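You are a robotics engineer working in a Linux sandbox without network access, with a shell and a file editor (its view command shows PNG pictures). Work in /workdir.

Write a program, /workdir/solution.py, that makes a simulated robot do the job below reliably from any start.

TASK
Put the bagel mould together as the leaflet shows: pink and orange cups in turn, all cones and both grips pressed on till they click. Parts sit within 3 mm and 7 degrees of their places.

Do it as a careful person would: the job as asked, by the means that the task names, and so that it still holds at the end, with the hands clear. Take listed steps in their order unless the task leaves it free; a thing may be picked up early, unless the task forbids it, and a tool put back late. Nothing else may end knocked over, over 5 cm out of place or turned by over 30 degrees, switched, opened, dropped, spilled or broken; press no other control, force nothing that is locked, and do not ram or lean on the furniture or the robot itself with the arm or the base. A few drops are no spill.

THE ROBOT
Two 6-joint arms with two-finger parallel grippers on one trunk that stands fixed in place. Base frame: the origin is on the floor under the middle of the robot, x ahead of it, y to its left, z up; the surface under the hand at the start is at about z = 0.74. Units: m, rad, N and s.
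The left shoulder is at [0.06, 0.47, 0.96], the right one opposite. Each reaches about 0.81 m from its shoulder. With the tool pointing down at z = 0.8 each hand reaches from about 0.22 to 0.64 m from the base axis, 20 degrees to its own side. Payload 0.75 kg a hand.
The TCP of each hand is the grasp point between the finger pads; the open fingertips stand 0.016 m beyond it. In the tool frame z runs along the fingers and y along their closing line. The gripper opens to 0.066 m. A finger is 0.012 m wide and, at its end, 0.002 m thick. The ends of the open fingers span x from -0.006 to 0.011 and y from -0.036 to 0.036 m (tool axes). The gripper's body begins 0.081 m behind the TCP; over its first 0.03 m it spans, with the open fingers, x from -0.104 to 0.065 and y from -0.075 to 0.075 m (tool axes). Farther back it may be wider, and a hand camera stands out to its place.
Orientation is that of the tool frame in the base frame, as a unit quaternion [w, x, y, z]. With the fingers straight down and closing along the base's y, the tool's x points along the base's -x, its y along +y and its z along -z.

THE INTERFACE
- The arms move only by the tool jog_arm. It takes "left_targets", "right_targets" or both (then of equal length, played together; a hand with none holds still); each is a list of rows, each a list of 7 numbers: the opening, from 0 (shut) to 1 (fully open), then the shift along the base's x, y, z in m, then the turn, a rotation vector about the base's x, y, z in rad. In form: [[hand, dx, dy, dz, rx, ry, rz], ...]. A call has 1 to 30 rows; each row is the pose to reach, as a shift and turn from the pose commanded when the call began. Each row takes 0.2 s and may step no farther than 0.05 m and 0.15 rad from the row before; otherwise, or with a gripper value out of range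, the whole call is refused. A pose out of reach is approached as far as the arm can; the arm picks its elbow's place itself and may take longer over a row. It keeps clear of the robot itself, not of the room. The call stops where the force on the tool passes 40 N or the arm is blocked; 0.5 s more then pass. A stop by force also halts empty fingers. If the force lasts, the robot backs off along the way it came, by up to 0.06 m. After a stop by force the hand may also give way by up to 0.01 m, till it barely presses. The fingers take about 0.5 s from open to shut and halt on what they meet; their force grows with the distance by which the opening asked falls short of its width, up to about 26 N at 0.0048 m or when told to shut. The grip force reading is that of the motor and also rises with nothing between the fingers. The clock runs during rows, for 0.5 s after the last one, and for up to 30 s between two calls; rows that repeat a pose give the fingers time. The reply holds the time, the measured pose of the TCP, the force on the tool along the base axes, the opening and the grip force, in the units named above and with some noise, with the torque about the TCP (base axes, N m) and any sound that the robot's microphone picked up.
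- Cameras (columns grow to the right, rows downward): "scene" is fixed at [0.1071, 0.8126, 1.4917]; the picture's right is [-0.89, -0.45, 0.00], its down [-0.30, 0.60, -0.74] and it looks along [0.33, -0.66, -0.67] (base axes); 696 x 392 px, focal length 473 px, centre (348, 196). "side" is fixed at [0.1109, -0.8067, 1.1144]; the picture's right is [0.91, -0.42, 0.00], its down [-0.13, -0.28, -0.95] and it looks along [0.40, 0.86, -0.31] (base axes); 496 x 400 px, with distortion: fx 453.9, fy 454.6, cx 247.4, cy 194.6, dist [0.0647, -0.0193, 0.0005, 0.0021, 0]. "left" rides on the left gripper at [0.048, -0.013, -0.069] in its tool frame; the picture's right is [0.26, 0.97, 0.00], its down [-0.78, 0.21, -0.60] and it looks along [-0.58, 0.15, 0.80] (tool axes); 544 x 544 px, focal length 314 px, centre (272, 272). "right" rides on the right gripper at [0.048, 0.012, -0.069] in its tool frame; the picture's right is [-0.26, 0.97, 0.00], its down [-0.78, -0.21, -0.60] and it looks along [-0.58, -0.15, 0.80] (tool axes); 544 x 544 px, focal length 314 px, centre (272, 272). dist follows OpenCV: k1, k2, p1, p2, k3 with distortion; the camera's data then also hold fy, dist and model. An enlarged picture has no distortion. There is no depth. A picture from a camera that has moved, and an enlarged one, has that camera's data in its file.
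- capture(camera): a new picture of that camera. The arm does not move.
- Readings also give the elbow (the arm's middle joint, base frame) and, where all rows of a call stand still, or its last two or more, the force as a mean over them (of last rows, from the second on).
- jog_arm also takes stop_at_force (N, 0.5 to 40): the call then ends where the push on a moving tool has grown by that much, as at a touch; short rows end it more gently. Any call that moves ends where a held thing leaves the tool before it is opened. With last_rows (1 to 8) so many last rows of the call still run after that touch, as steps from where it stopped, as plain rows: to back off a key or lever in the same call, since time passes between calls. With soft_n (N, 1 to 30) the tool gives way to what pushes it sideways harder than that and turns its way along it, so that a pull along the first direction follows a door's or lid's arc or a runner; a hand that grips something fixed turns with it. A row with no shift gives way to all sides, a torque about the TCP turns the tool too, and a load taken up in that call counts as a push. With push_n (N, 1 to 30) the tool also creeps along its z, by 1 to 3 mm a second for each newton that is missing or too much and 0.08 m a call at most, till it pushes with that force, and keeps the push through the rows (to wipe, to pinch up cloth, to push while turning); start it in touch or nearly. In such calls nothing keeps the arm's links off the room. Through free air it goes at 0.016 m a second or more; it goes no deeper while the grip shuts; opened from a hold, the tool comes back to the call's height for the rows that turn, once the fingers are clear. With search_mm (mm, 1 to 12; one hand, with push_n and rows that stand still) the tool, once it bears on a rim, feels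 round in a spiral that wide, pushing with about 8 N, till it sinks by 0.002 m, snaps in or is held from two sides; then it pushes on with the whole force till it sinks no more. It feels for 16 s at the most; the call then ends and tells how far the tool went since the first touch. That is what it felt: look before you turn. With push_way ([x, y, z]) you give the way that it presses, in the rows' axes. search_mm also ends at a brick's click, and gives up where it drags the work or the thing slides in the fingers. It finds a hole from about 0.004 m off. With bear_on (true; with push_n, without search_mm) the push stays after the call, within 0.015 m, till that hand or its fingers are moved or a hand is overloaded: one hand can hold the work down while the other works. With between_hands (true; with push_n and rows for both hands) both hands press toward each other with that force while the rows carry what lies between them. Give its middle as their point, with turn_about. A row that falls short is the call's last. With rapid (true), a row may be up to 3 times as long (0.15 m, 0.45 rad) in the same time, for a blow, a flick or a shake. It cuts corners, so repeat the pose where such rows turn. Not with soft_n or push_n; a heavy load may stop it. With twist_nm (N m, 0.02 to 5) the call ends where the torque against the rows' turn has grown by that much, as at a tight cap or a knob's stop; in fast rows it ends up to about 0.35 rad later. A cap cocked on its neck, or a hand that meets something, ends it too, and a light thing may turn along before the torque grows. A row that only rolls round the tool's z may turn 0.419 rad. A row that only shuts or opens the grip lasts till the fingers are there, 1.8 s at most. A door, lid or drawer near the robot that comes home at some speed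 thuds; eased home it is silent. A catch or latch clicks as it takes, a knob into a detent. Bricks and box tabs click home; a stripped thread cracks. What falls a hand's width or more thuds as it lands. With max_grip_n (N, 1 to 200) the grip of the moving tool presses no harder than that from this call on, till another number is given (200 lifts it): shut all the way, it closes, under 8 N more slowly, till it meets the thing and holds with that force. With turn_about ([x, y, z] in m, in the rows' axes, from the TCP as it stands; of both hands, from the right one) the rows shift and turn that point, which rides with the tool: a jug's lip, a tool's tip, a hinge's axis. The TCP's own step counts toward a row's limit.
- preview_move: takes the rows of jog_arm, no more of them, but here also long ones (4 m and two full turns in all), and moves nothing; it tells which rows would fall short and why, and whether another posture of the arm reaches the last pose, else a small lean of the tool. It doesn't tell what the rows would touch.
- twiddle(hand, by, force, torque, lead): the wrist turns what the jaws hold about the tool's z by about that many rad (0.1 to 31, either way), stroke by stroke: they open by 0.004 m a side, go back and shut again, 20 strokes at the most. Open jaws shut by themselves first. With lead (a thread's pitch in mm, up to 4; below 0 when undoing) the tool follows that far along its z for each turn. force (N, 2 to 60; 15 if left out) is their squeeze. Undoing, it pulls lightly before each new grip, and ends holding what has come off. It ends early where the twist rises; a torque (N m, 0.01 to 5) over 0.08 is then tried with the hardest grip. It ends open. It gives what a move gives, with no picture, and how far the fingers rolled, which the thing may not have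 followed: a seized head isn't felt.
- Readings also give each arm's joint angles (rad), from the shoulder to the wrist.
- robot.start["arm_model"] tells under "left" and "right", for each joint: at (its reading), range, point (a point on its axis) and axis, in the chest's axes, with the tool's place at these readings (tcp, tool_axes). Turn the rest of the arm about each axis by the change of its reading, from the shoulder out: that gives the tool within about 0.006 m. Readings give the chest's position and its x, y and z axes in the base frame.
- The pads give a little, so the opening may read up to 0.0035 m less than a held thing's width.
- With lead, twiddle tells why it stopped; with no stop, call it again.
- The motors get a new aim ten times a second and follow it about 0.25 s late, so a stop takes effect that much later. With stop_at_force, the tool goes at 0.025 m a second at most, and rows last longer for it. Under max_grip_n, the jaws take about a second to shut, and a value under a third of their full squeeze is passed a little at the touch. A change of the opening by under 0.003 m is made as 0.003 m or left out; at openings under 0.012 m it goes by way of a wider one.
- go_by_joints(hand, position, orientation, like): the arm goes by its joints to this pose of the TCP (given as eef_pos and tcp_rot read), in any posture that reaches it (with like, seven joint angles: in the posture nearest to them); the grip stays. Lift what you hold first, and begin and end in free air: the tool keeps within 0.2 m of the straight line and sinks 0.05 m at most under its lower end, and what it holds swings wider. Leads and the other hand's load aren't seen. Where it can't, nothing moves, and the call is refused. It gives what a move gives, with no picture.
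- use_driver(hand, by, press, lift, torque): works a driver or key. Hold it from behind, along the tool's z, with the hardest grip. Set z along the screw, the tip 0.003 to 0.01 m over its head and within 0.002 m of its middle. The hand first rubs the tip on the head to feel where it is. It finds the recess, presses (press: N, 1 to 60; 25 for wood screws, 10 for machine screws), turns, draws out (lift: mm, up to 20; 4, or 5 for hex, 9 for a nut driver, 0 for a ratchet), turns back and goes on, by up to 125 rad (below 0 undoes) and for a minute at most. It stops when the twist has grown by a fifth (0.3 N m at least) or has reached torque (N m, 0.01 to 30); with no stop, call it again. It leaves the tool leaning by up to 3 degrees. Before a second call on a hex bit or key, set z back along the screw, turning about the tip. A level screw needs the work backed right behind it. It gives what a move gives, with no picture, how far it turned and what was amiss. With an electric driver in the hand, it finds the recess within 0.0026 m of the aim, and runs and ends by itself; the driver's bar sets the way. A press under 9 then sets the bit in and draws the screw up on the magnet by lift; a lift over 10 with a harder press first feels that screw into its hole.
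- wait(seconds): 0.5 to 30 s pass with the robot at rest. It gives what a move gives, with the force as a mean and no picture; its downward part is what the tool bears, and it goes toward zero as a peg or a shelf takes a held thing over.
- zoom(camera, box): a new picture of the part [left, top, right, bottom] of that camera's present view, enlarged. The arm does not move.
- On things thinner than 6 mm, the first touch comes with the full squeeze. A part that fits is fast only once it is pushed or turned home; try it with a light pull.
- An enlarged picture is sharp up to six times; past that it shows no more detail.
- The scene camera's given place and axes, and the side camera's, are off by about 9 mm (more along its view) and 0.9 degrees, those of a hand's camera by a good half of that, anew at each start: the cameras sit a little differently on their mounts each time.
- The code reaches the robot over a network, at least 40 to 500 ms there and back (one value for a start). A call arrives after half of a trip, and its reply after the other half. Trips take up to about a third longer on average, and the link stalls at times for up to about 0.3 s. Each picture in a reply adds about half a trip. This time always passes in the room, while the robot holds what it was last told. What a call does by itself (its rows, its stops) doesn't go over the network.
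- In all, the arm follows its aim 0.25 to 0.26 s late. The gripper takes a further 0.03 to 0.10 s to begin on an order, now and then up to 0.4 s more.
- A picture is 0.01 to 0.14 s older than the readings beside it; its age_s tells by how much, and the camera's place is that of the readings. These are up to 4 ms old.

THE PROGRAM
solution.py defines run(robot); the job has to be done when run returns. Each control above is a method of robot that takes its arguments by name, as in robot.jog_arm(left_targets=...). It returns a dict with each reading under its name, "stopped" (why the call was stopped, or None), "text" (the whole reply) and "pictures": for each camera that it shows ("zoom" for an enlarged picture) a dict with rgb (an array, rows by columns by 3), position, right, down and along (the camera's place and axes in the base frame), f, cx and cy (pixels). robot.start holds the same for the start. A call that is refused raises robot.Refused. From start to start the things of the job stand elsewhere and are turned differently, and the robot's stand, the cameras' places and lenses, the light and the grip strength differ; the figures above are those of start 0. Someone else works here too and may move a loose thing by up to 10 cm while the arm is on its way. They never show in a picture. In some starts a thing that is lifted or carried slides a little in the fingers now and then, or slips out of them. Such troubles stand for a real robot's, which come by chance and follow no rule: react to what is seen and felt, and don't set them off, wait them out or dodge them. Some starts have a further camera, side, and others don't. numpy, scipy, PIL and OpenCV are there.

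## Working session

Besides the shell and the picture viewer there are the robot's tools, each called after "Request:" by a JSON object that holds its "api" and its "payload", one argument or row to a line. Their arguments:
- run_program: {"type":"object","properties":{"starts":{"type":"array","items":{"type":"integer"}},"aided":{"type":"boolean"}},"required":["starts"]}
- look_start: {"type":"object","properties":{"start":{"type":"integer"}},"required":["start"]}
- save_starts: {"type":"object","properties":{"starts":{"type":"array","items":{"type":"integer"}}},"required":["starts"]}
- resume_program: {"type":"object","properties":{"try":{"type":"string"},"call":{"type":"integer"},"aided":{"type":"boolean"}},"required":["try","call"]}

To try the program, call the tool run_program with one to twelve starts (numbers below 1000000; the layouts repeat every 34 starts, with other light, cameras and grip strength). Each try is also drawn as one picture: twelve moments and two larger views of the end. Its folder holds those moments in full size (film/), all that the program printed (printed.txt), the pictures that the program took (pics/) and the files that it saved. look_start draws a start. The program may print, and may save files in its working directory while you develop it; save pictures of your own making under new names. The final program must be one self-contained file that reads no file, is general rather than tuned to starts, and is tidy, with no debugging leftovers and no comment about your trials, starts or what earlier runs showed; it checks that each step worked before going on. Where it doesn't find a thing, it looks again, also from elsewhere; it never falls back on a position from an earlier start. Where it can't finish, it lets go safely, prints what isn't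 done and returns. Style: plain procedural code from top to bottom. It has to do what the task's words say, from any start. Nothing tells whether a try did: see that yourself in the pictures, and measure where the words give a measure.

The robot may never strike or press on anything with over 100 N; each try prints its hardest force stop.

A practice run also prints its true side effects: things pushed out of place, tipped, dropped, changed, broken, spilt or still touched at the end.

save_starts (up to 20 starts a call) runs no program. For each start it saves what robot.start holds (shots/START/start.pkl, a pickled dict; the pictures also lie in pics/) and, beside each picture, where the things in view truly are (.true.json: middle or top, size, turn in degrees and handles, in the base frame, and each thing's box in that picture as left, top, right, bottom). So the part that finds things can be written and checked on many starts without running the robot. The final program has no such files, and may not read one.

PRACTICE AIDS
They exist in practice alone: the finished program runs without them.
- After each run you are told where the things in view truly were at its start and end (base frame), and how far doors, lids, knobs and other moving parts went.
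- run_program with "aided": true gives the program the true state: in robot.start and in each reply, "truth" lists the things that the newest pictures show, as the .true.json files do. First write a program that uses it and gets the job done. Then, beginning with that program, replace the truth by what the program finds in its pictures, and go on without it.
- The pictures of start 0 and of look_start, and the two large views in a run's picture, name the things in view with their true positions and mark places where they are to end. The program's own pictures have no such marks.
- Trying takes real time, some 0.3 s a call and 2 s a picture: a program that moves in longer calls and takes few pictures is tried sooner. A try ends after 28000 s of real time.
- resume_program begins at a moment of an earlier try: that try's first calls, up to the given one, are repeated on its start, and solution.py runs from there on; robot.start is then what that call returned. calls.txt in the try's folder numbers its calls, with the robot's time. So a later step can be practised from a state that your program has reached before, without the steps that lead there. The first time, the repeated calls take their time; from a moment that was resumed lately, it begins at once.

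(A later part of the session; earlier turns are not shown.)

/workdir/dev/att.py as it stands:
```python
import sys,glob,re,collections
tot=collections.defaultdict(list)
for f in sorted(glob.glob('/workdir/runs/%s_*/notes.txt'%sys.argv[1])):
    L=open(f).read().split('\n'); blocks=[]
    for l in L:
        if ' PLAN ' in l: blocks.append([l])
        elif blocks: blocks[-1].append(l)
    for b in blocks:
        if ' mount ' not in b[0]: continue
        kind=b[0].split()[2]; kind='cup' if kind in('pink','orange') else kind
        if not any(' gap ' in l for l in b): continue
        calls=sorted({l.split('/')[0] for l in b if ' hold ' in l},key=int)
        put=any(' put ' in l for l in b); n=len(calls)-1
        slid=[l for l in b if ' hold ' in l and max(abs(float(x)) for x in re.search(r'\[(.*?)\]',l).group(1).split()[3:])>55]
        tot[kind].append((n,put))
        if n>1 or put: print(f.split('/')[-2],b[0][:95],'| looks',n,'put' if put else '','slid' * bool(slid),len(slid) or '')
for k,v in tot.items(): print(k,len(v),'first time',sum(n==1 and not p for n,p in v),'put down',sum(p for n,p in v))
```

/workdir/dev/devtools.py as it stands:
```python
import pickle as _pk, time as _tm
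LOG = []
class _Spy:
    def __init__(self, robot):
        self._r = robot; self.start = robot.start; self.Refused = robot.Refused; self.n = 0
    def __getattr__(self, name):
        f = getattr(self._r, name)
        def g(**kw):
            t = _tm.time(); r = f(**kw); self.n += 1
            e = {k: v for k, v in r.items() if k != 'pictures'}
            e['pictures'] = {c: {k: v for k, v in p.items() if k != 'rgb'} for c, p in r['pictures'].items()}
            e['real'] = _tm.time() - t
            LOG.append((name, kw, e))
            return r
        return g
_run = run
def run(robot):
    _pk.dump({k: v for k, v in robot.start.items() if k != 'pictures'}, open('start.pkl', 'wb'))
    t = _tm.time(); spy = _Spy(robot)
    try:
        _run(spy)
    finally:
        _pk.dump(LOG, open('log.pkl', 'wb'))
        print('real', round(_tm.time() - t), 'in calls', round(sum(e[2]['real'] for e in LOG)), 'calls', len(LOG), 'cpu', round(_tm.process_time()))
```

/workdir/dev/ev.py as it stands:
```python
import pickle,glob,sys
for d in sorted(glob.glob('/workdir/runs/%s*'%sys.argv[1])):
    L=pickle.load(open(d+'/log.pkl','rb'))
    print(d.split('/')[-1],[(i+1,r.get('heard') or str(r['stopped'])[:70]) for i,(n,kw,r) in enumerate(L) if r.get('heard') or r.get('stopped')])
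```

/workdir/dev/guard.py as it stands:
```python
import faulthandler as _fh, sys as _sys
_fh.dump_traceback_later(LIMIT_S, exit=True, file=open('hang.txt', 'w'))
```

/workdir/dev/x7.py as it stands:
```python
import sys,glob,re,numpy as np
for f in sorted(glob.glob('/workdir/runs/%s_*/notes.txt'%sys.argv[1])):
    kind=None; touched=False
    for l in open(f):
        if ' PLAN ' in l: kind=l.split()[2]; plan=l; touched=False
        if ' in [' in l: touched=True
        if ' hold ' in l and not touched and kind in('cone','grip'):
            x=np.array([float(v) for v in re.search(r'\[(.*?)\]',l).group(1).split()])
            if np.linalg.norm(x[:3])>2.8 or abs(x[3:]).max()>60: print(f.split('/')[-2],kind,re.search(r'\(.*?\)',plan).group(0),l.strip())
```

Request:
{"api": "run_program", "payload": {
  "starts": [1,4,5,8,9,11,16,17,19,21,22,58]
}}

```text
start 1: the program ran to its end; ended at 925 s after 609 calls; force stops 0; side effects: none; picture: runs/012_start1/film.png
truly, at the start (base frame, m): mould frame middle [0.481, -0.013, 0.753], turned -87.0 degrees; pink ring cup middle [0.456, 0.462, 0.754], turned 36.0 degrees; orange ring cup middle [0.53, 0.281, 0.754], turned -6.0 degrees; pink ring cup middle [0.424, 0.212, 0.754], turned 3.0 degrees; orange ring cup middle [0.333, 0.118, 0.754], turned -178.0 degrees; pink ring cup middle [0.594, 0.401, 0.754], turned -43.0 degrees; orange ring cup middle [0.324, 0.396, 0.754], turned 163.0 degrees; centre cone middle [0.393, -0.215, 0.748], turned 18.0 degrees; centre cone middle [0.49, -0.365, 0.748], turned 21.0 degrees; centre cone middle [0.285, -0.156, 0.748], turned -138.0 degrees; centre cone middle [0.281, -0.053, 0.748], turned 82.0 degrees; centre cone middle [0.306, 0.003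, 0.748], turned 152.0 degrees; centre cone middle [0.354, -0.382, 0.748], turned 113.0 degrees; end grip middle [0.352, -0.271, 0.748], turned 92.0 degrees; end grip middle [0.631, -0.356, 0.748], turned -146.0 degrees
truly, at the end (base frame, m): mould frame middle [0.481, -0.012, 0.753], turned -87.0 degrees; pink ring cup middle [0.524, -0.01, 0.757], turned -73.0 degrees; orange ring cup middle [0.44, -0.013, 0.757], turned -20.0 degrees; pink ring cup middle [0.436, 0.07, 0.757], turned -29.0 degrees; orange ring cup middle [0.527, -0.093, 0.757], turned 176.0 degrees; pink ring cup middle [0.444, -0.097, 0.757], turned -125.0 degrees; orange ring cup middle [0.52, 0.074, 0.757], turned -78.0 degrees; centre cone middle [0.527, -0.093, 0.765], turned 151.0 degrees; centre cone middle [0.52, 0.074, 0.765], turned -31.0 degrees; centre cone middle [0.436, 0.07, 0.765], turned -48.0 degrees; centre cone middle [0.524, -0.01, 0.765], turned 0.0 degrees; centre cone middle [0.44, -0.013, 0.765], turned -46.0 degrees; centre cone middle [0.444, -0.097, 0.765], turned -46.0 degrees; end grip middle [0.488, -0.159, 0.765], turned 93.0 degrees; end grip middle [0.474, 0.136, 0.765], turned 92.0 degrees
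The mould is complete.
real 1007 in calls 958 calls 609 cpu 48

start 4: the program ran to its end; ended at 1156 s after 607 calls; force stops 0; side effects: none; picture: runs/012_start4/film.png
truly, at the start (base frame, m): mould frame middle [0.415, 0.055, 0.753], turned 98.0 degrees; pink ring cup middle [0.401, 0.35, 0.754], turned -117.0 degrees; orange ring cup middle [0.597, 0.121, 0.754], turned 151.0 degrees; pink ring cup middle [0.339, 0.472, 0.754], turned -112.0 degrees; orange ring cup middle [0.641, 0.414, 0.754], turned 82.0 degrees; pink ring cup middle [0.617, 0.25, 0.754], turned -83.0 degrees; orange ring cup middle [0.289, 0.352, 0.754], turned -14.0 degrees; centre cone middle [0.324, -0.241, 0.748], turned 32.0 degrees; centre cone middle [0.512, -0.178, 0.748], turned -162.0 degrees; centre cone middle [0.431, -0.375, 0.748], turned 40.0 degrees; centre cone middle [0.286, -0.318, 0.748], turned 133.0 degrees; centre cone middle [0.554, -0.395, 0.748], turned -8.0 degrees; centre cone middle [0.555, -0.067, 0.748], turned 108.0 degrees; end grip middle [0.539, -0.281, 0.748], turned 173.0 degrees; end grip middle [0.409, -0.272, 0.748], turned 73.0 degrees
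truly, at the end (base frame, m): mould frame middle [0.363, 0.104, 0.753], turned 96.0 degrees; pink ring cup middle [0.329, 0.015, 0.757], turned -120.0 degrees; orange ring cup middle [0.32, 0.1, 0.757], turned 83.0 degrees; pink ring cup middle [0.405, 0.108, 0.757], turned -98.0 degrees; orange ring cup middle [0.397, 0.191, 0.757], turned 14.0 degrees; pink ring cup middle [0.312, 0.184, 0.757], turned -143.0 degrees; orange ring cup middle [0.413, 0.025, 0.757], turned 16.0 degrees; centre cone middle [0.397, 0.191, 0.765], turned -42.0 degrees; centre cone middle [0.405, 0.108, 0.765], turned 0.0 degrees; centre cone middle [0.329, 0.015, 0.765], turned 174.0 degrees; centre cone middle [0.312, 0.184, 0.765], turned 68.0 degrees; centre cone middle [0.32, 0.1, 0.765], turned 87.0 degrees; centre cone middle [0.413, 0.025, 0.765], turned 45.0 degrees; end grip middle [0.348, 0.251, 0.765], turned -85.0 degrees; end grip middle [0.377, -0.043, 0.765], turned 96.0 degrees
The mould is complete.
real 1218 in calls 1165 calls 607 cpu 44

start 5: the program ran to its end; ended at 974 s after 645 calls; force stops 0; side effects: none; picture: runs/012_start5/film.png
truly, at the start (base frame, m): mould frame middle [0.515, -0.036, 0.753], turned 101.0 degrees; pink ring cup middle [0.329, 0.395, 0.754], turned 153.0 degrees; orange ring cup middle [0.503, 0.426, 0.754], turned 161.0 degrees; pink ring cup middle [0.406, 0.24, 0.754], turned 134.0 degrees; orange ring cup middle [0.303, 0.266, 0.754], turned 99.0 degrees; pink ring cup middle [0.58, 0.24, 0.754], turned 120.0 degrees; orange ring cup middle [0.325, 0.129, 0.754], turned 153.0 degrees; centre cone middle [0.471, -0.504, 0.748], turned -125.0 degrees; centre cone middle [0.3, -0.499, 0.748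], turned -51.0 degrees; centre cone middle [0.641, -0.241, 0.748], turned -175.0 degrees; centre cone middle [0.371, -0.349, 0.748], turned 112.0 degrees; centre cone middle [0.31, -0.268, 0.748], turned 59.0 degrees; centre cone middle [0.435, -0.314, 0.748], turned 60.0 degrees; end grip middle [0.344, -0.087, 0.748], turned 149.0 degrees; end grip middle [0.572, -0.353, 0.748], turned 96.0 degrees
truly, at the end (base frame, m): mould frame middle [0.514, -0.035, 0.753], turned 100.0 degrees; pink ring cup middle [0.457, 0.04, 0.757], turned -151.0 degrees; orange ring cup middle [0.473, -0.043, 0.757], turned 46.0 degrees; pink ring cup middle [0.556, -0.028, 0.757], turned -166.0 degrees; orange ring cup middle [0.541, 0.054, 0.757], turned -134.0 degrees; pink ring cup middle [0.486, -0.125, 0.757], turned 10.0 degrees; orange ring cup middle [0.57, -0.11, 0.757], turned 116.0 degrees; centre cone middle [0.473, -0.043, 0.765], turned 115.0 degrees; centre cone middle [0.457, 0.04, 0.765], turned -115.0 degrees; centre cone middle [0.57, -0.11, 0.765], turned 2.0 degrees; centre cone middle [0.486, -0.125, 0.765], turned -29.0 degrees; centre cone middle [0.541, 0.054, 0.765], turned 50.0 degrees; centre cone middle [0.556, -0.028, 0.765], turned -21.0 degrees; end grip middle [0.54, -0.181, 0.765], turned 100.0 degrees; end grip middle [0.488, 0.111, 0.765], turned -79.0 degrees
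The mould is complete.
real 1081 in calls 1043 calls 645 cpu 36

start 8: the program ran to its end; ended at 1050 s after 664 calls; force stops 0; side effects: none; picture: runs/012_start8/film.png
truly, at the start (base frame, m): mould frame middle [0.518, 0.038, 0.753], turned -87.0 degrees; pink ring cup middle [0.402, 0.31, 0.754], turned -100.0 degrees; orange ring cup middle [0.507, 0.271, 0.754], turned 100.0 degrees; pink ring cup middle [0.628, 0.301, 0.754], turned 70.0 degrees; orange ring cup middle [0.442, 0.435, 0.754], turned -19.0 degrees; pink ring cup middle [0.315, 0.373, 0.754], turned 90.0 degrees; orange ring cup middle [0.309, 0.206, 0.754], turned -130.0 degrees; centre cone middle [0.374, 0.048, 0.748], turned 131.0 degrees; centre cone middle [0.438, -0.244, 0.748], turned 178.0 degrees; centre cone middle [0.612, -0.187, 0.748], turned 26.0 degrees; centre cone middle [0.386, -0.406, 0.748], turned 53.0 degrees; centre cone middle [0.286, -0.269, 0.748], turned -12.0 degrees; centre cone middle [0.309, -0.201, 0.748], turned 74.0 degrees; end grip middle [0.601, -0.262, 0.748], turned -149.0 degrees; end grip middle [0.392, -0.096, 0.748], turned 3.0 degrees
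truly, at the end (base frame, m): mould frame middle [0.504, 0.035, 0.753], turned -89.0 degrees; pink ring cup middle [0.462, -0.05, 0.757], turned 34.0 degrees; orange ring cup middle [0.463, 0.034, 0.757], turned 54.0 degrees; pink ring cup middle [0.46, 0.118, 0.757], turned 24.0 degrees; orange ring cup middle [0.544, 0.12, 0.757], turned -147.0 degrees; pink ring cup middle [0.546, 0.035, 0.757], turned 147.0 degrees; orange ring cup middle [0.547, -0.048, 0.757], turned -139.0 degrees; centre cone middle [0.463, 0.034, 0.765], turned -152.0 degrees; centre cone middle [0.547, -0.048, 0.765], turned 37.0 degrees; centre cone middle [0.46, 0.118, 0.765], turned -25.0 degrees; centre cone middle [0.462, -0.05, 0.765], turned -60.0 degrees; centre cone middle [0.544, 0.12, 0.765], turned 171.0 degrees; centre cone middle [0.546, 0.035, 0.765], turned 31.0 degrees; end grip middle [0.506, -0.113, 0.765], turned -89.0 degrees; end grip middle [0.501, 0.183, 0.765], turned 90.0 degrees
The mould is complete.
real 1189 in calls 1136 calls 664 cpu 47

start 9: the program ran to its end; ended at 1054 s after 693 calls; force stops 0; side effects: none; picture: runs/012_start9/film.png
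truly, at the start (base frame, m): mould frame middle [0.56, 0.015, 0.753], turned 94.0 degrees; pink ring cup middle [0.306, 0.212, 0.754], turned -17.0 degrees; orange ring cup middle [0.564, 0.267, 0.754], turned -84.0 degrees; pink ring cup middle [0.476, 0.24, 0.754], turned 77.0 degrees; orange ring cup middle [0.309, 0.013, 0.754], turned 163.0 degrees; pink ring cup middle [0.449, 0.361, 0.754], turned -91.0 degrees; orange ring cup middle [0.331, 0.368, 0.754], turned -87.0 degrees; centre cone middle [0.416, 0.101, 0.748], turned -51.0 degrees; centre cone middle [0.408, 0.027, 0.748], turned -122.0 degrees; centre cone middle [0.622, -0.3, 0.748], turned -50.0 degrees; centre cone middle [0.495, -0.249, 0.748], turned -57.0 degrees; centre cone middle [0.434, -0.333, 0.748], turned -102.0 degrees; centre cone middle [0.345, -0.272, 0.748], turned 31.0 degrees; end grip middle [0.31, -0.192, 0.748], turned -28.0 degrees; end grip middle [0.544, -0.396, 0.748], turned -170.0 degrees
truly, at the end (base frame, m): mould frame middle [0.544, -0.016, 0.753], turned 82.0 degrees; pink ring cup middle [0.586, -0.022, 0.757], turned 34.0 degrees; orange ring cup middle [0.503, -0.011, 0.757], turned -78.0 degrees; pink ring cup middle [0.491, -0.094, 0.757], turned 117.0 degrees; orange ring cup middle [0.573, -0.105, 0.757], turned 66.0 degrees; pink ring cup middle [0.515, 0.072, 0.757], turned -73.0 degrees; orange ring cup middle [0.598, 0.061, 0.757], turned -18.0 degrees; centre cone middle [0.515, 0.072, 0.765], turned -131.0 degrees; centre cone middle [0.491, -0.094, 0.765], turned 147.0 degrees; centre cone middle [0.503, -0.011, 0.765], turned 85.0 degrees; centre cone middle [0.573, -0.105, 0.765], turned 96.0 degrees; centre cone middle [0.586, -0.022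, 0.765], turned 50.0 degrees; centre cone middle [0.598, 0.061, 0.765], turned -74.0 degrees; end grip middle [0.523, -0.163, 0.765], turned -98.0 degrees; end grip middle [0.566, 0.13, 0.765], turned 82.0 degrees
The mould is complete.
real 1189 in calls 1122 calls 693 cpu 58

start 11: the program ran to its end; ended at 1352 s after 735 calls; force stops 0; side effects: none; picture: runs/012_start11/film.png
truly, at the start (base frame, m): mould frame middle [0.558, -0.106, 0.753], turned -84.0 degrees; pink ring cup middle [0.33, 0.33, 0.754], turned -125.0 degrees; orange ring cup middle [0.377, -0.052, 0.754], turned -171.0 degrees; pink ring cup middle [0.525, 0.424, 0.754], turned 154.0 degrees; orange ring cup middle [0.443, 0.152, 0.754], turned -159.0 degrees; pink ring cup middle [0.581, 0.32, 0.754], turned -170.0 degrees; orange ring cup middle [0.44, 0.322, 0.754], turned 116.0 degrees; centre cone middle [0.538, 0.166, 0.748], turned 103.0 degrees; centre cone middle [0.435, -0.376, 0.748], turned -158.0 degrees; centre cone middle [0.541, -0.37, 0.748], turned 13.0 degrees; centre cone middle [0.389, -0.24, 0.748], turned -134.0 degrees; centre cone middle [0.362, -0.183, 0.748], turned 94.0 degrees; centre cone middle [0.408, -0.125, 0.748], turned 26.0 degrees; end grip middle [0.355, -0.313, 0.748], turned -170.0 degrees; end grip middle [0.624, -0.451, 0.748], turned -60.0 degrees
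truly, at the end (base frame, m): mould frame middle [0.554, -0.101, 0.753], turned -83.0 degrees; pink ring cup middle [0.522, -0.189, 0.757], turned -149.0 degrees; orange ring cup middle [0.607, -0.179, 0.757], turned 169.0 degrees; pink ring cup middle [0.502, -0.022, 0.757], turned 131.0 degrees; orange ring cup middle [0.512, -0.106, 0.757], turned 172.0 degrees; pink ring cup middle [0.596, -0.095, 0.757], turned 152.0 degrees; orange ring cup middle [0.586, -0.012, 0.757], turned 35.0 degrees; centre cone middle [0.596, -0.095, 0.765], turned -173.0 degrees; centre cone middle [0.522, -0.189, 0.765], turned -80.0 degrees; centre cone middle [0.512, -0.106, 0.765], turned -46.0 degrees; centre cone middle [0.586, -0.012, 0.765], turned 21.0 degrees; centre cone middle [0.607, -0.179, 0.765], turned -106.0 degrees; centre cone middle [0.502, -0.022, 0.765], turned -23.0 degrees; end grip middle [0.572, -0.248, 0.765], turned -84.0 degrees; end grip middle [0.536, 0.046, 0.765], turned -83.0 degrees
The mould is complete.
real 1448 in calls 1389 calls 735 cpu 52

start 16: the program ran to its end; ended at 1052 s after 599 calls; force stops 0; side effects: none; picture: runs/012_start16/film.png
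truly, at the start (base frame, m): mould frame middle [0.504, 0.065, 0.753], turned 93.0 degrees; pink ring cup middle [0.338, 0.164, 0.754], turned -91.0 degrees; orange ring cup middle [0.727, 0.39, 0.754], turned 89.0 degrees; pink ring cup middle [0.473, 0.425, 0.754], turned 80.0 degrees; orange ring cup middle [0.4, 0.296, 0.754], turned 34.0 degrees; pink ring cup middle [0.522, 0.283, 0.754], turned -7.0 degrees; orange ring cup middle [0.286, 0.375, 0.754], turned 3.0 degrees; centre cone middle [0.347, 0.028, 0.748], turned 108.0 degrees; centre cone middle [0.51, -0.159, 0.748], turned -5.0 degrees; centre cone middle [0.503, -0.35, 0.748], turned 59.0 degrees; centre cone middle [0.629, -0.352, 0.748], turned -96.0 degrees; centre cone middle [0.276, -0.097, 0.748], turned -130.0 degrees; centre cone middle [0.582, -0.212, 0.748], turned -104.0 degrees; end grip middle [0.385, -0.357, 0.748], turned 56.0 degrees; end grip middle [0.346, -0.054, 0.748], turned 127.0 degrees
truly, at the end (base frame, m): mould frame middle [0.504, 0.062, 0.753], turned 93.0 degrees; pink ring cup middle [0.458, 0.145, 0.757], turned -99.0 degrees; orange ring cup middle [0.461, 0.061, 0.757], turned 60.0 degrees; pink ring cup middle [0.546, 0.065, 0.757], turned -21.0 degrees; orange ring cup middle [0.551, -0.02, 0.757], turned -40.0 degrees; pink ring cup middle [0.466, -0.024, 0.757], turned -64.0 degrees; orange ring cup middle [0.542, 0.149, 0.757], turned -73.0 degrees; centre cone middle [0.546, 0.065, 0.765], turned -63.0 degrees; centre cone middle [0.458, 0.145, 0.765], turned -58.0 degrees; centre cone middle [0.542, 0.149, 0.765], turned -120.0 degrees; centre cone middle [0.466, -0.024, 0.765], turned 79.0 degrees; centre cone middle [0.461, 0.061, 0.765],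 turned 17.0 degrees; centre cone middle [0.551, -0.02, 0.765], turned 87.0 degrees; end grip middle [0.511, -0.085, 0.765], turned -88.0 degrees; end grip middle [0.497, 0.21, 0.765], turned -87.0 degrees
The mould is complete.
real 1121 in calls 1064 calls 599 cpu 52

start 17: the program ran to its end; ended at 893 s after 604 calls; force stops 0; side effects: none; picture: runs/012_start17/film.png
truly, at the start (base frame, m): mould frame middle [0.506, -0.078, 0.753], turned -90.0 degrees; pink ring cup middle [0.286, 0.049, 0.754], turned -180.0 degrees; orange ring cup middle [0.562, 0.17, 0.754], turned -73.0 degrees; pink ring cup middle [0.309, 0.269, 0.754], turned -96.0 degrees; orange ring cup middle [0.45, 0.177, 0.754], turned 30.0 degrees; pink ring cup middle [0.606, 0.368, 0.754], turned 41.0 degrees; orange ring cup middle [0.342, 0.387, 0.754], turned -142.0 degrees; centre cone middle [0.393, -0.465, 0.748], turned -162.0 degrees; centre cone middle [0.682, -0.327, 0.748], turned -5.0 degrees; centre cone middle [0.335, -0.39, 0.748], turned -55.0 degrees; centre cone middle [0.335, -0.455, 0.748], turned -77.0 degrees; centre cone middle [0.369, -0.266, 0.748], turned -100.0 degrees; centre cone middle [0.667, -0.221, 0.748], turned 82.0 degrees; end grip middle [0.298, -0.154, 0.748], turned -89.0 degrees; end grip middle [0.458, -0.314, 0.748], turned -99.0 degrees; leaflet middle [0.804, 0.054, 0.873], turned -87.0 degrees
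truly, at the end (base frame, m): mould frame middle [0.505, -0.077, 0.753], turned -90.0 degrees; pink ring cup middle [0.546, -0.077, 0.757], turned 148.0 degrees; orange ring cup middle [0.546, -0.161, 0.757], turned -174.0 degrees; pink ring cup middle [0.463, 0.007, 0.757], turned -36.0 degrees; orange ring cup middle [0.464, -0.076, 0.757], turned -86.0 degrees; pink ring cup middle [0.462, -0.161, 0.757], turned -25.0 degrees; orange ring cup middle [0.548, 0.007, 0.757], turned 113.0 degrees; centre cone middle [0.463, 0.007, 0.765], turned -35.0 degrees; centre cone middle [0.464, -0.076, 0.765], turned 136.0 degrees; centre cone middle [0.546, -0.161, 0.765], turned 146.0 degrees; centre cone middle [0.546, -0.077, 0.765], turned 61.0 degrees; centre cone middle [0.548, 0.007, 0.765], turned 102.0 degrees; centre cone middle [0.462, -0.161, 0.765], turned 152.0 degrees; end grip middle [0.504, -0.225, 0.765], turned -90.0 degrees; end grip middle [0.506, 0.071, 0.765], turned 91.0 degrees
The mould is complete.
real 979 in calls 933 calls 604 cpu 43

start 19: the program ran to its end; ended at 1068 s after 734 calls; force stops 0; side effects: none; picture: runs/012_start19/film.png
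truly, at the start (base frame, m): mould frame middle [0.495, -0.07, 0.753], turned -90.0 degrees; pink ring cup middle [0.326, 0.092, 0.754], turned 124.0 degrees; orange ring cup middle [0.57, 0.17, 0.754], turned -71.0 degrees; pink ring cup middle [0.458, 0.158, 0.754], turned -93.0 degrees; orange ring cup middle [0.582, 0.386, 0.754], turned -85.0 degrees; pink ring cup middle [0.658, 0.227, 0.754], turned 0.0 degrees; orange ring cup middle [0.442, 0.259, 0.754], turned -129.0 degrees; centre cone middle [0.307, -0.218, 0.748], turned 37.0 degrees; centre cone middle [0.509, -0.279, 0.748], turned -177.0 degrees; centre cone middle [0.639, -0.234, 0.748], turned 4.0 degrees; centre cone middle [0.628, -0.325, 0.748], turned -165.0 degrees; centre cone middle [0.292, -0.115, 0.748], turned 162.0 degrees; centre cone middle [0.284, -0.28, 0.748], turned 81.0 degrees; end grip middle [0.425, -0.477, 0.748], turned -118.0 degrees; end grip middle [0.341, -0.345, 0.748], turned -139.0 degrees; leaflet middle [0.787, -0.187, 0.873], turned -92.0 degrees
truly, at the end (base frame, m): mould frame middle [0.492, -0.071, 0.753], turned -91.0 degrees; pink ring cup middle [0.533, -0.072, 0.757], turned 88.0 degrees; orange ring cup middle [0.532, -0.155, 0.757], turned -161.0 degrees; pink ring cup middle [0.451, 0.013, 0.757], turned -12.0 degrees; orange ring cup middle [0.45, -0.071, 0.757], turned 171.0 degrees; pink ring cup middle [0.449, -0.154, 0.757], turned -65.0 degrees; orange ring cup middle [0.535, 0.012, 0.757], turned 145.0 degrees; centre cone middle [0.533, -0.072, 0.765], turned -159.0 degrees; centre cone middle [0.535, 0.012, 0.765], turned -14.0 degrees; centre cone middle [0.449, -0.154, 0.765], turned 112.0 degrees; centre cone middle [0.451, 0.013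, 0.765], turned 19.0 degrees; centre cone middle [0.45, -0.071, 0.765], turned -32.0 degrees; centre cone middle [0.532, -0.155, 0.765], turned -56.0 degrees; end grip middle [0.494, 0.077, 0.765], turned 91.0 degrees; end grip middle [0.49, -0.219, 0.765], turned -91.0 degrees
The mould is complete.
real 1235 in calls 1187 calls 734 cpu 45

start 21: the program ran to its end; ended at 995 s after 648 calls; force stops 0; side effects: none; picture: runs/012_start21/film.png
truly, at the start (base frame, m): mould frame middle [0.54, 0.01, 0.753], turned -88.0 degrees; pink ring cup middle [0.382, 0.008, 0.754], turned 6.0 degrees; orange ring cup middle [0.39, 0.181, 0.754], turned 105.0 degrees; pink ring cup middle [0.343, 0.464, 0.754], turned -79.0 degrees; orange ring cup middle [0.615, 0.231, 0.754], turned 92.0 degrees; pink ring cup middle [0.571, 0.367, 0.754], turned -163.0 degrees; orange ring cup middle [0.444, 0.359, 0.754], turned -25.0 degrees; centre cone middle [0.604, -0.282, 0.748], turned 147.0 degrees; centre cone middle [0.702, -0.18, 0.748], turned -134.0 degrees; centre cone middle [0.485, -0.192, 0.748], turned 152.0 degrees; centre cone middle [0.553, -0.197, 0.748], turned -164.0 degrees; centre cone middle [0.391, -0.136, 0.748], turned -162.0 degrees; centre cone middle [0.506, -0.255, 0.748], turned -3.0 degrees; end grip middle [0.37, -0.183, 0.748], turned 81.0 degrees; end grip middle [0.529, -0.333, 0.748], turned -162.0 degrees
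truly, at the end (base frame, m): mould frame middle [0.542, 0.009, 0.753], turned -88.0 degrees; pink ring cup middle [0.503, -0.077, 0.757], turned 10.0 degrees; orange ring cup middle [0.581, 0.095, 0.757], turned -11.0 degrees; pink ring cup middle [0.584, 0.01, 0.757], turned -35.0 degrees; orange ring cup middle [0.587, -0.074, 0.757], turned -20.0 degrees; pink ring cup middle [0.496, 0.09, 0.757], turned 129.0 degrees; orange ring cup middle [0.5, 0.007, 0.757], turned -92.0 degrees; centre cone middle [0.503, -0.077, 0.765], turned -41.0 degrees; centre cone middle [0.584, 0.01, 0.765], turned -59.0 degrees; centre cone middle [0.587, -0.074, 0.765], turned -17.0 degrees; centre cone middle [0.581, 0.095, 0.765], turned -55.0 degrees; centre cone middle [0.5, 0.007, 0.765], turned -86.0 degrees; centre cone middle [0.496, 0.09, 0.765], turned -174.0 degrees; end grip middle [0.548, -0.139, 0.765], turned -88.0 degrees; end grip middle [0.535, 0.157, 0.765], turned -86.0 degrees
The mould is complete.
real 1077 in calls 1030 calls 648 cpu 39

start 22: the program ran to its end; ended at 1149 s after 668 calls; force stops 0; side effects: none; picture: runs/012_start22/film.png
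truly, at the start (base frame, m): mould frame middle [0.531, 0.011, 0.753], turned 83.0 degrees; pink ring cup middle [0.297, 0.163, 0.754], turned 173.0 degrees; orange ring cup middle [0.454, 0.414, 0.754], turned 152.0 degrees; pink ring cup middle [0.494, 0.254, 0.754], turned 102.0 degrees; orange ring cup middle [0.324, 0.067, 0.754], turned -58.0 degrees; pink ring cup middle [0.606, 0.332, 0.754], turned -11.0 degrees; orange ring cup middle [0.315, 0.273, 0.754], turned -114.0 degrees; centre cone middle [0.355, -0.068, 0.748], turned -176.0 degrees; centre cone middle [0.285, -0.486, 0.748], turned -115.0 degrees; centre cone middle [0.387, -0.243, 0.748], turned -50.0 degrees; centre cone middle [0.386, -0.018, 0.748], turned 103.0 degrees; centre cone middle [0.518, -0.343, 0.748], turned 37.0 degrees; centre cone middle [0.654, -0.296, 0.748], turned -93.0 degrees; end grip middle [0.462, -0.231, 0.748], turned 84.0 degrees; end grip middle [0.394, -0.304, 0.748], turned 109.0 degrees
truly, at the end (base frame, m): mould frame middle [0.529, 0.008, 0.753], turned 82.0 degrees; pink ring cup middle [0.572, 0.002, 0.757], turned -116.0 degrees; orange ring cup middle [0.487, 0.015, 0.757], turned 172.0 degrees; pink ring cup middle [0.475, -0.07, 0.757], turned 119.0 degrees; orange ring cup middle [0.582, 0.085, 0.757], turned -5.0 degrees; pink ring cup middle [0.499, 0.097, 0.757], turned -55.0 degrees; orange ring cup middle [0.558, -0.08, 0.757], turned 164.0 degrees; centre cone middle [0.487, 0.015, 0.765], turned 39.0 degrees; centre cone middle [0.475, -0.07, 0.765], turned -22.0 degrees; centre cone middle [0.572, 0.002, 0.765], turned -89.0 degrees; centre cone middle [0.582, 0.085, 0.765], turned -72.0 degrees; centre cone middle [0.499, 0.097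, 0.765], turned 164.0 degrees; centre cone middle [0.558, -0.08, 0.765], turned 45.0 degrees; end grip middle [0.508, -0.138, 0.765], turned 83.0 degrees; end grip middle [0.55, 0.155, 0.765], turned -98.0 degrees
The mould is complete.
real 1263 in calls 1201 calls 668 cpu 57

start 58: the program ran to its end; ended at 954 s after 613 calls; force stops 0; side effects: none; picture: runs/012_start58/film.png
truly, at the start (base frame, m): mould frame middle [0.507, -0.018, 0.753], turned -86.0 degrees; pink ring cup middle [0.478, 0.43, 0.754], turned 116.0 degrees; orange ring cup middle [0.312, 0.186, 0.754], turned 106.0 degrees; pink ring cup middle [0.443, 0.283, 0.754], turned 22.0 degrees; orange ring cup middle [0.353, 0.423, 0.754], turned 56.0 degrees; pink ring cup middle [0.56, 0.241, 0.754], turned -145.0 degrees; orange ring cup middle [0.326, 0.086, 0.754], turned -150.0 degrees; centre cone middle [0.405, -0.414, 0.748], turned 112.0 degrees; centre cone middle [0.387, -0.352, 0.748], turned -158.0 degrees; centre cone middle [0.362, -0.187, 0.748], turned -39.0 degrees; centre cone middle [0.643, -0.059, 0.748], turned -72.0 degrees; centre cone middle [0.476, -0.335, 0.748], turned -63.0 degrees; centre cone middle [0.419, -0.257, 0.748], turned -119.0 degrees; end grip middle [0.427, -0.518, 0.748], turned 41.0 degrees; end grip middle [0.527, -0.254, 0.748], turned 89.0 degrees
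truly, at the end (base frame, m): mould frame middle [0.506, -0.021, 0.753], turned -86.0 degrees; pink ring cup middle [0.549, -0.018, 0.757], turned 142.0 degrees; orange ring cup middle [0.465, -0.023, 0.757], turned 154.0 degrees; pink ring cup middle [0.459, 0.061, 0.757], turned -28.0 degrees; orange ring cup middle [0.543, 0.066, 0.757], turned 121.0 degrees; pink ring cup middle [0.469, -0.108, 0.757], turned -114.0 degrees; orange ring cup middle [0.554, -0.102, 0.757], turned 171.0 degrees; centre cone middle [0.469, -0.108, 0.765], turned -40.0 degrees; centre cone middle [0.459, 0.061, 0.765], turned -158.0 degrees; centre cone middle [0.549, -0.018, 0.765], turned 84.0 degrees; centre cone middle [0.465, -0.023, 0.765], turned 135.0 degrees; centre cone middle [0.543, 0.066, 0.765], turned 150.0 degrees; centre cone middle [0.554, -0.102, 0.765], turned 132.0 degrees; end grip middle [0.516, -0.168, 0.765], turned 94.0 degrees; end grip middle [0.496, 0.127, 0.765], turned -86.0 degrees
The mould is complete.
real 1053 in calls 1009 calls 613 cpu 40
```

```bash
cd /workdir/dev; python3 att.py 012; for d in ../runs/012_start*; do echo "== $(basename $d) $(grep '[A-Z][A-Z]' $d/notes.txt | grep -v PLAN | cut -c1-70 | tr '\n' ';')"; done; python3 ev.py 012 | sed "s/([0-9]*, 'snap')/s/g"; python3 x7.py 012
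```

```text
012_start1 87/173s PLAN pink left [414.5 214.9] (0.058, 0.25, 0.0) 0.06 mount [428.6 71.7] | looks 2   
012_start1 515/786s PLAN grip right [349.5 -268.3] (0.02, 0.0, 0.0) 1.12 mount [487.0 -153.8] | looks 3   
012_start11 133/301s PLAN pink left [520.9 430.7] (0.058, 0.62, 0.0) 0.41 mount [503.8 -25.2] | looks 2 put  
012_start11 176/381s PLAN orange right [375.1 -49.7] (0.058, 0.25, 0.0) 0.11 mount [606.3 -181.1] | looks 2   
012_start11 249/502s PLAN orange right [380.0 -20.0] (0.058, 0.25, 0.0) 0.14 mount [513.6 -107.1] | looks 2   
012_start11 296/584s PLAN cone right [600.0 -320.0] (0.0135, 0.25, 0.0) 0.14 mount [605.9 -179.7] | looks 2   
012_start11 387/755s PLAN cone right [540.0 -300.0] (0.0135, 0.62, 0.0) 0.99 mount [586.8 -13.9] | looks 2   
012_start11 556/1058s PLAN cone right [580.0 -340.0] (0.0135, 0.45, 0.0) 0.16 mount [501.5 -24.4] | looks 3   
012_start11 593/1112s PLAN grip right [353.3 -311.5] (0.02, 0.25, 0.0) 1.12 mount [570.9 -248.8] | looks 6   
012_start11 668/1241s PLAN grip left [380.3 42.4] (0.02, 0.62, 0.0) 1.50 mount [538.5 44.8] | looks 6   
012_start16 479/844s PLAN grip right [377.4 -358.5] (0.02, 0.25, 0.0) 1.12 mount [510.4 -85.8] | looks 6   
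012_start17 174/283s PLAN orange right [340.0 -40.0] (0.058, 0.25, 0.0) 0.12 mount [547.9 -163.4] | looks 2   
012_start17 245/394s PLAN cone right [380.0 -40.0] (0.0135, 0.62, 0.0) 0.39 mount [549.0 3.2] | looks 2   
012_start17 292/456s PLAN cone right [560.0 -360.0] (0.0135, 0.45, 0.0) 0.17 mount [549.7 -78.0] | looks 2   
012_start19 284/458s PLAN cone right [560.0 -380.0] (0.0135, 0.45, 0.0) 0.17 mount [540.8 -72.7] | looks 20 put slid 2
012_start21 131/236s PLAN orange right [380.0 -20.0] (0.058, 0.62, 0.0) 0.36 mount [582.9 -68.6] | looks 2   
012_start21 233/384s PLAN cone right [600.0 -440.0] (0.0135, 0.62, 0.0) 0.35 mount [584.1 -67.6] | looks 6   
012_start21 356/566s PLAN cone left [380.0 -40.0] (0.0135, 0.45, 0.0) 0.24 mount [577.6 96.6] | looks 3   
012_start22 215/388s PLAN cone left [540.0 240.0] (0.0135, 0.45, 0.0) 0.18 mount [584.0 86.4] | looks 3  slid 1
012_start22 329/568s PLAN cone right [560.0 -520.0] (0.0135, 0.45, 0.0) 0.17 mount [564.7 -80.9] | looks 3   
012_start22 472/810s PLAN cone right [340.0 -80.0] (0.0135, 0.45, 0.0) 0.16 mount [489.4 12.1] | looks 3   
012_start4 66/180s PLAN pink left [330.6 471.5] (0.058, 0.25, 0.0) 0.09 mount [449.3 62.0] | looks 2   
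012_start4 359/702s PLAN cone right [300.0 -80.0] (0.0135, 0.25, 0.0) 0.11 mount [323.9 19.8] | looks 2   
012_start4 557/1055s PLAN grip left [321.2 -120.7] (0.02, 0.45, 0.0) 1.28 mount [341.1 251.2] | looks 2   
012_start5 157/294s PLAN orange right [327.6 126.5] (0.058, 0.45, 0.0) 0.38 mount [571.5 -113.4] | looks 2   
012_start5 494/772s PLAN grip right [344.9 -89.1] (0.02, 0.0, 0.0) 1.14 mount [543.1 -183.2] | looks 11   
012_start58 83/178s PLAN pink left [564.1 232.7] (0.058, 0.72, 0.0) 1.03 mount [472.0 -110.7] | looks 2   
012_start58 187/327s PLAN orange left [315.7 182.8] (0.058, 0.45, 0.0) 0.16 mount [466.6 -26.5] | looks 2   
012_start58 501/778s PLAN grip right [423.3 -522.6] (0.02, 0.0, 0.0) 1.12 mount [517.6 -172.4] | looks 5   
012_start8 67/150s PLAN pink left [632.2 293.2] (0.058, 0.62, 0.0) 0.28 mount [480.5 -51.4] | looks 3 put  
012_start8 278/467s PLAN cone left [320.0 60.0] (0.0135, 0.62, 0.0) 0.34 mount [560.6 36.0] | looks 2   
012_start8 334/549s PLAN cone left [380.0 -20.0] (0.0135, 0.25, 0.0) 0.19 mount [556.7 119.6] | looks 2   
012_start8 388/632s PLAN cone right [480.0 -200.0] (0.0135, 0.25, 0.0) 0.09 mount [477.9 -48.9] | looks 9  slid 1
012_start9 263/421s PLAN cone right [360.0 -60.0] (0.0135, 0.62, 0.0) 0.52 mount [583.0 -23.6] | looks 2   
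012_start9 426/666s PLAN cone right [460.0 -240.0] (0.0135, 0.45, 0.0) 0.16 mount [499.3 -12.9] | looks 2   
012_start9 525/797s PLAN grip right [305.8 -195.6] (0.02, 0.0, 0.0) 1.12 mount [517.9 -166.0] | looks 10   
cup 74 first time 63 put down 2
cone 73 first time 56 put down 1
grip 24 first time 16 put down 0
== 012_start1 124/222s NOT SEEN;594/887s INSPECT;
== 012_start11 66/173s NOT SEEN;66/173s SEARCH [380.0 60.0 756.0];730/1335s INSPECT;
== 012_start16 152/286s NOT SEEN;350/619s CHANGED;581/1000s INSPECT;
== 012_start17 588/851s INSPECT;
== 012_start19 416/609s ANYHOW;419/612s SEARCH [560.0 -420.0 740.0];718/1026s INSPECT;
== 012_start21 166/288s NOT SEEN;166/288s SEARCH [439.4 360.6 756.0];313/493s CHANGED;622/928s INSPECT;
== 012_start22 641/1073s INSPECT;
== 012_start4 78/206s INSPECT;593/1114s INSPECT;
== 012_start5 44/108s SEARCH [515.7 -38.8 756.0];629/933s INSPECT;
== 012_start58 593/900s INSPECT;
== 012_start8 96/191s LOST 0.00 [548.5 439.4 803.2];96/191s SEARCH [548.5 439.4 740.0];523/825s PINCH FAILED [1.7 1.1 -12.7 10.7 -20.1 2.9] [-2.9 -0.5 1.2];650/1013s INSPECT;
== 012_start9 43/107s DRAG left [-15.0 -30.0 0.0 0.0 0.0 -226.9] -0.55 0.41;56/136s INSPECT;62/153s NOT SEEN;391/611s PINCH FAILED [2.1 1.0 -13.3 2.8 -6.6 -0.2] [6.4 2.3 -1.6];661/967s INSPECT;
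012_start1 [s, s, s, s, s, s, s, s]
012_start11 [s, s, s, s, s, s, s, s]
012_start16 [s, s, s, s, s, s, s, s]
012_start17 [s, s, s, s, s, s, s, s]
012_start19 [s, s, s, s, s, s, s, s]
012_start21 [s, s, s, s, s, s, s, s]
012_start22 [s, s, s, s, s, s, s, s]
012_start4 [s, s, s, s, s, s, s, s]
012_start5 [s, s, s, s, s, s, s, s]
012_start58 [s, s, s, s, s, s, s, s]
012_start8 [(93, 'stopped in row 4 (left hand): the held thing left the tool; the comman'), s, s, s, s, s, s, s, s]
012_start9 [s, s, s, s, s, s, s, s]
012_start1 cone (0.0135, 0.7, -0.22) 268/421s hold [1.1 -0.1 2.7 -2.1 0.3 3.2] 0.84 0.71
012_start11 cone (0.0135, 0.7, 0.0) 289/569s hold [4.4 -0.5 1.3 6.0 41.4 -46.0] 0.76 0.81
012_start11 cone (0.0135, 0.7, 0.22) 431/832s hold [4.3 0.5 2.4 -7.9 -38.8 45.4] 0.88 0.79
012_start16 cone (0.0135, 0.25, 0.0) 332/586s hold [2.1 0.0 -1.2 2.9 -72.7 4.1] 0.85 0.58
012_start17 cone (0.0135, 0.5, 0.0) 424/623s hold [-1.0 0.1 2.8 -0.4 -3.3 0.5] 0.82 0.32
012_start4 cone (0.0135, -0.85, 0.0) 269/538s hold [0.1 -0.2 0.3 6.6 75.2 26.2] 1.00 0.41
012_start4 cone (0.0135, 0.7, 0.0) 351/685s hold [-2.8 0.6 0.1 0.1 0.2 0.3] 0.83 0.67
012_start5 cone (0.0135, 0.7, 0.0) 373/606s hold [2.6 0.3 1.8 -2.5 1.5 3.4] 0.87 0.75
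012_start58 cone (0.0135, 0.25, 0.0) 448/701s hold [-1.5 0.1 2.4 -0.0 1.2 0.2] 0.88 0.41
012_start8 cone (0.0135, 0.25, 0.0) 398/647s hold [3.4 0.1 -0.7 -10.0 -61.0 -11.5] 0.80 0.59
012_start9 cone (0.0135, 0.5, 0.0) 400/628s hold [-0.1 0.1 3.2 -1.6 -7.1 2.1] 0.95 0.33
```

```bash
cd /workdir; ls; ls dev; wc -l dev/p*.py; cat dev/build.sh
```

```text
dev
pics
runs
shots
solution.py
start0
v
a3.py
a4.py
a5.py
a6.py
a7.py
an1.py
an2.py
att.py
bak
base.py
build.sh
c7.pkl
c7.py
cal.pkl
cal2.pkl
devtools.py
e1.py
e2.py
e3.py
e4.py
e5.py
efit.py
ev.py
f0.py
f1.py
f2.py
f3.py
f4.py
f5.py
feas.py
feas2.py
ffit.py
fing.pkl
g1.py
g10.py
g2.py
g3.py
g4.py
g5.py
g6.py
g7.py
g8.py
g9.py
guard.py
h1.py
h10.py
h2.py
h3.py
h4.py
h5.py
h6.py
h7.py
h8.py
h9.py
kin.py
lab.py
mock.py
mont.py
notes.py
old_p1.py
p1_arm.py
p2_see.py
p3_find.py
p4_plan.py
p5_job.py
replay.py
sim.py
subset.py
t1.py
t2.py
t3.py
t4.py
t5.py
t6.py
util.py
x1.py
x10.py
x11.py
x12.py
x2.py
x3.py
x4.py
x5.py
x6.py
x7.py
x8.py
x9.py
  250 dev/p1_arm.py
  373 dev/p2_see.py
  212 dev/p3_find.py
  437 dev/p4_plan.py
  453 dev/p5_job.py
 1725 total
#!/bin/bash
# build.sh LIMIT files...
cd /workdir/dev; L=$1; shift
cat "$@" > ../solution.py; { echo "LIMIT_S=$L"; cat guard.py devtools.py; } >> ../solution.py
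```

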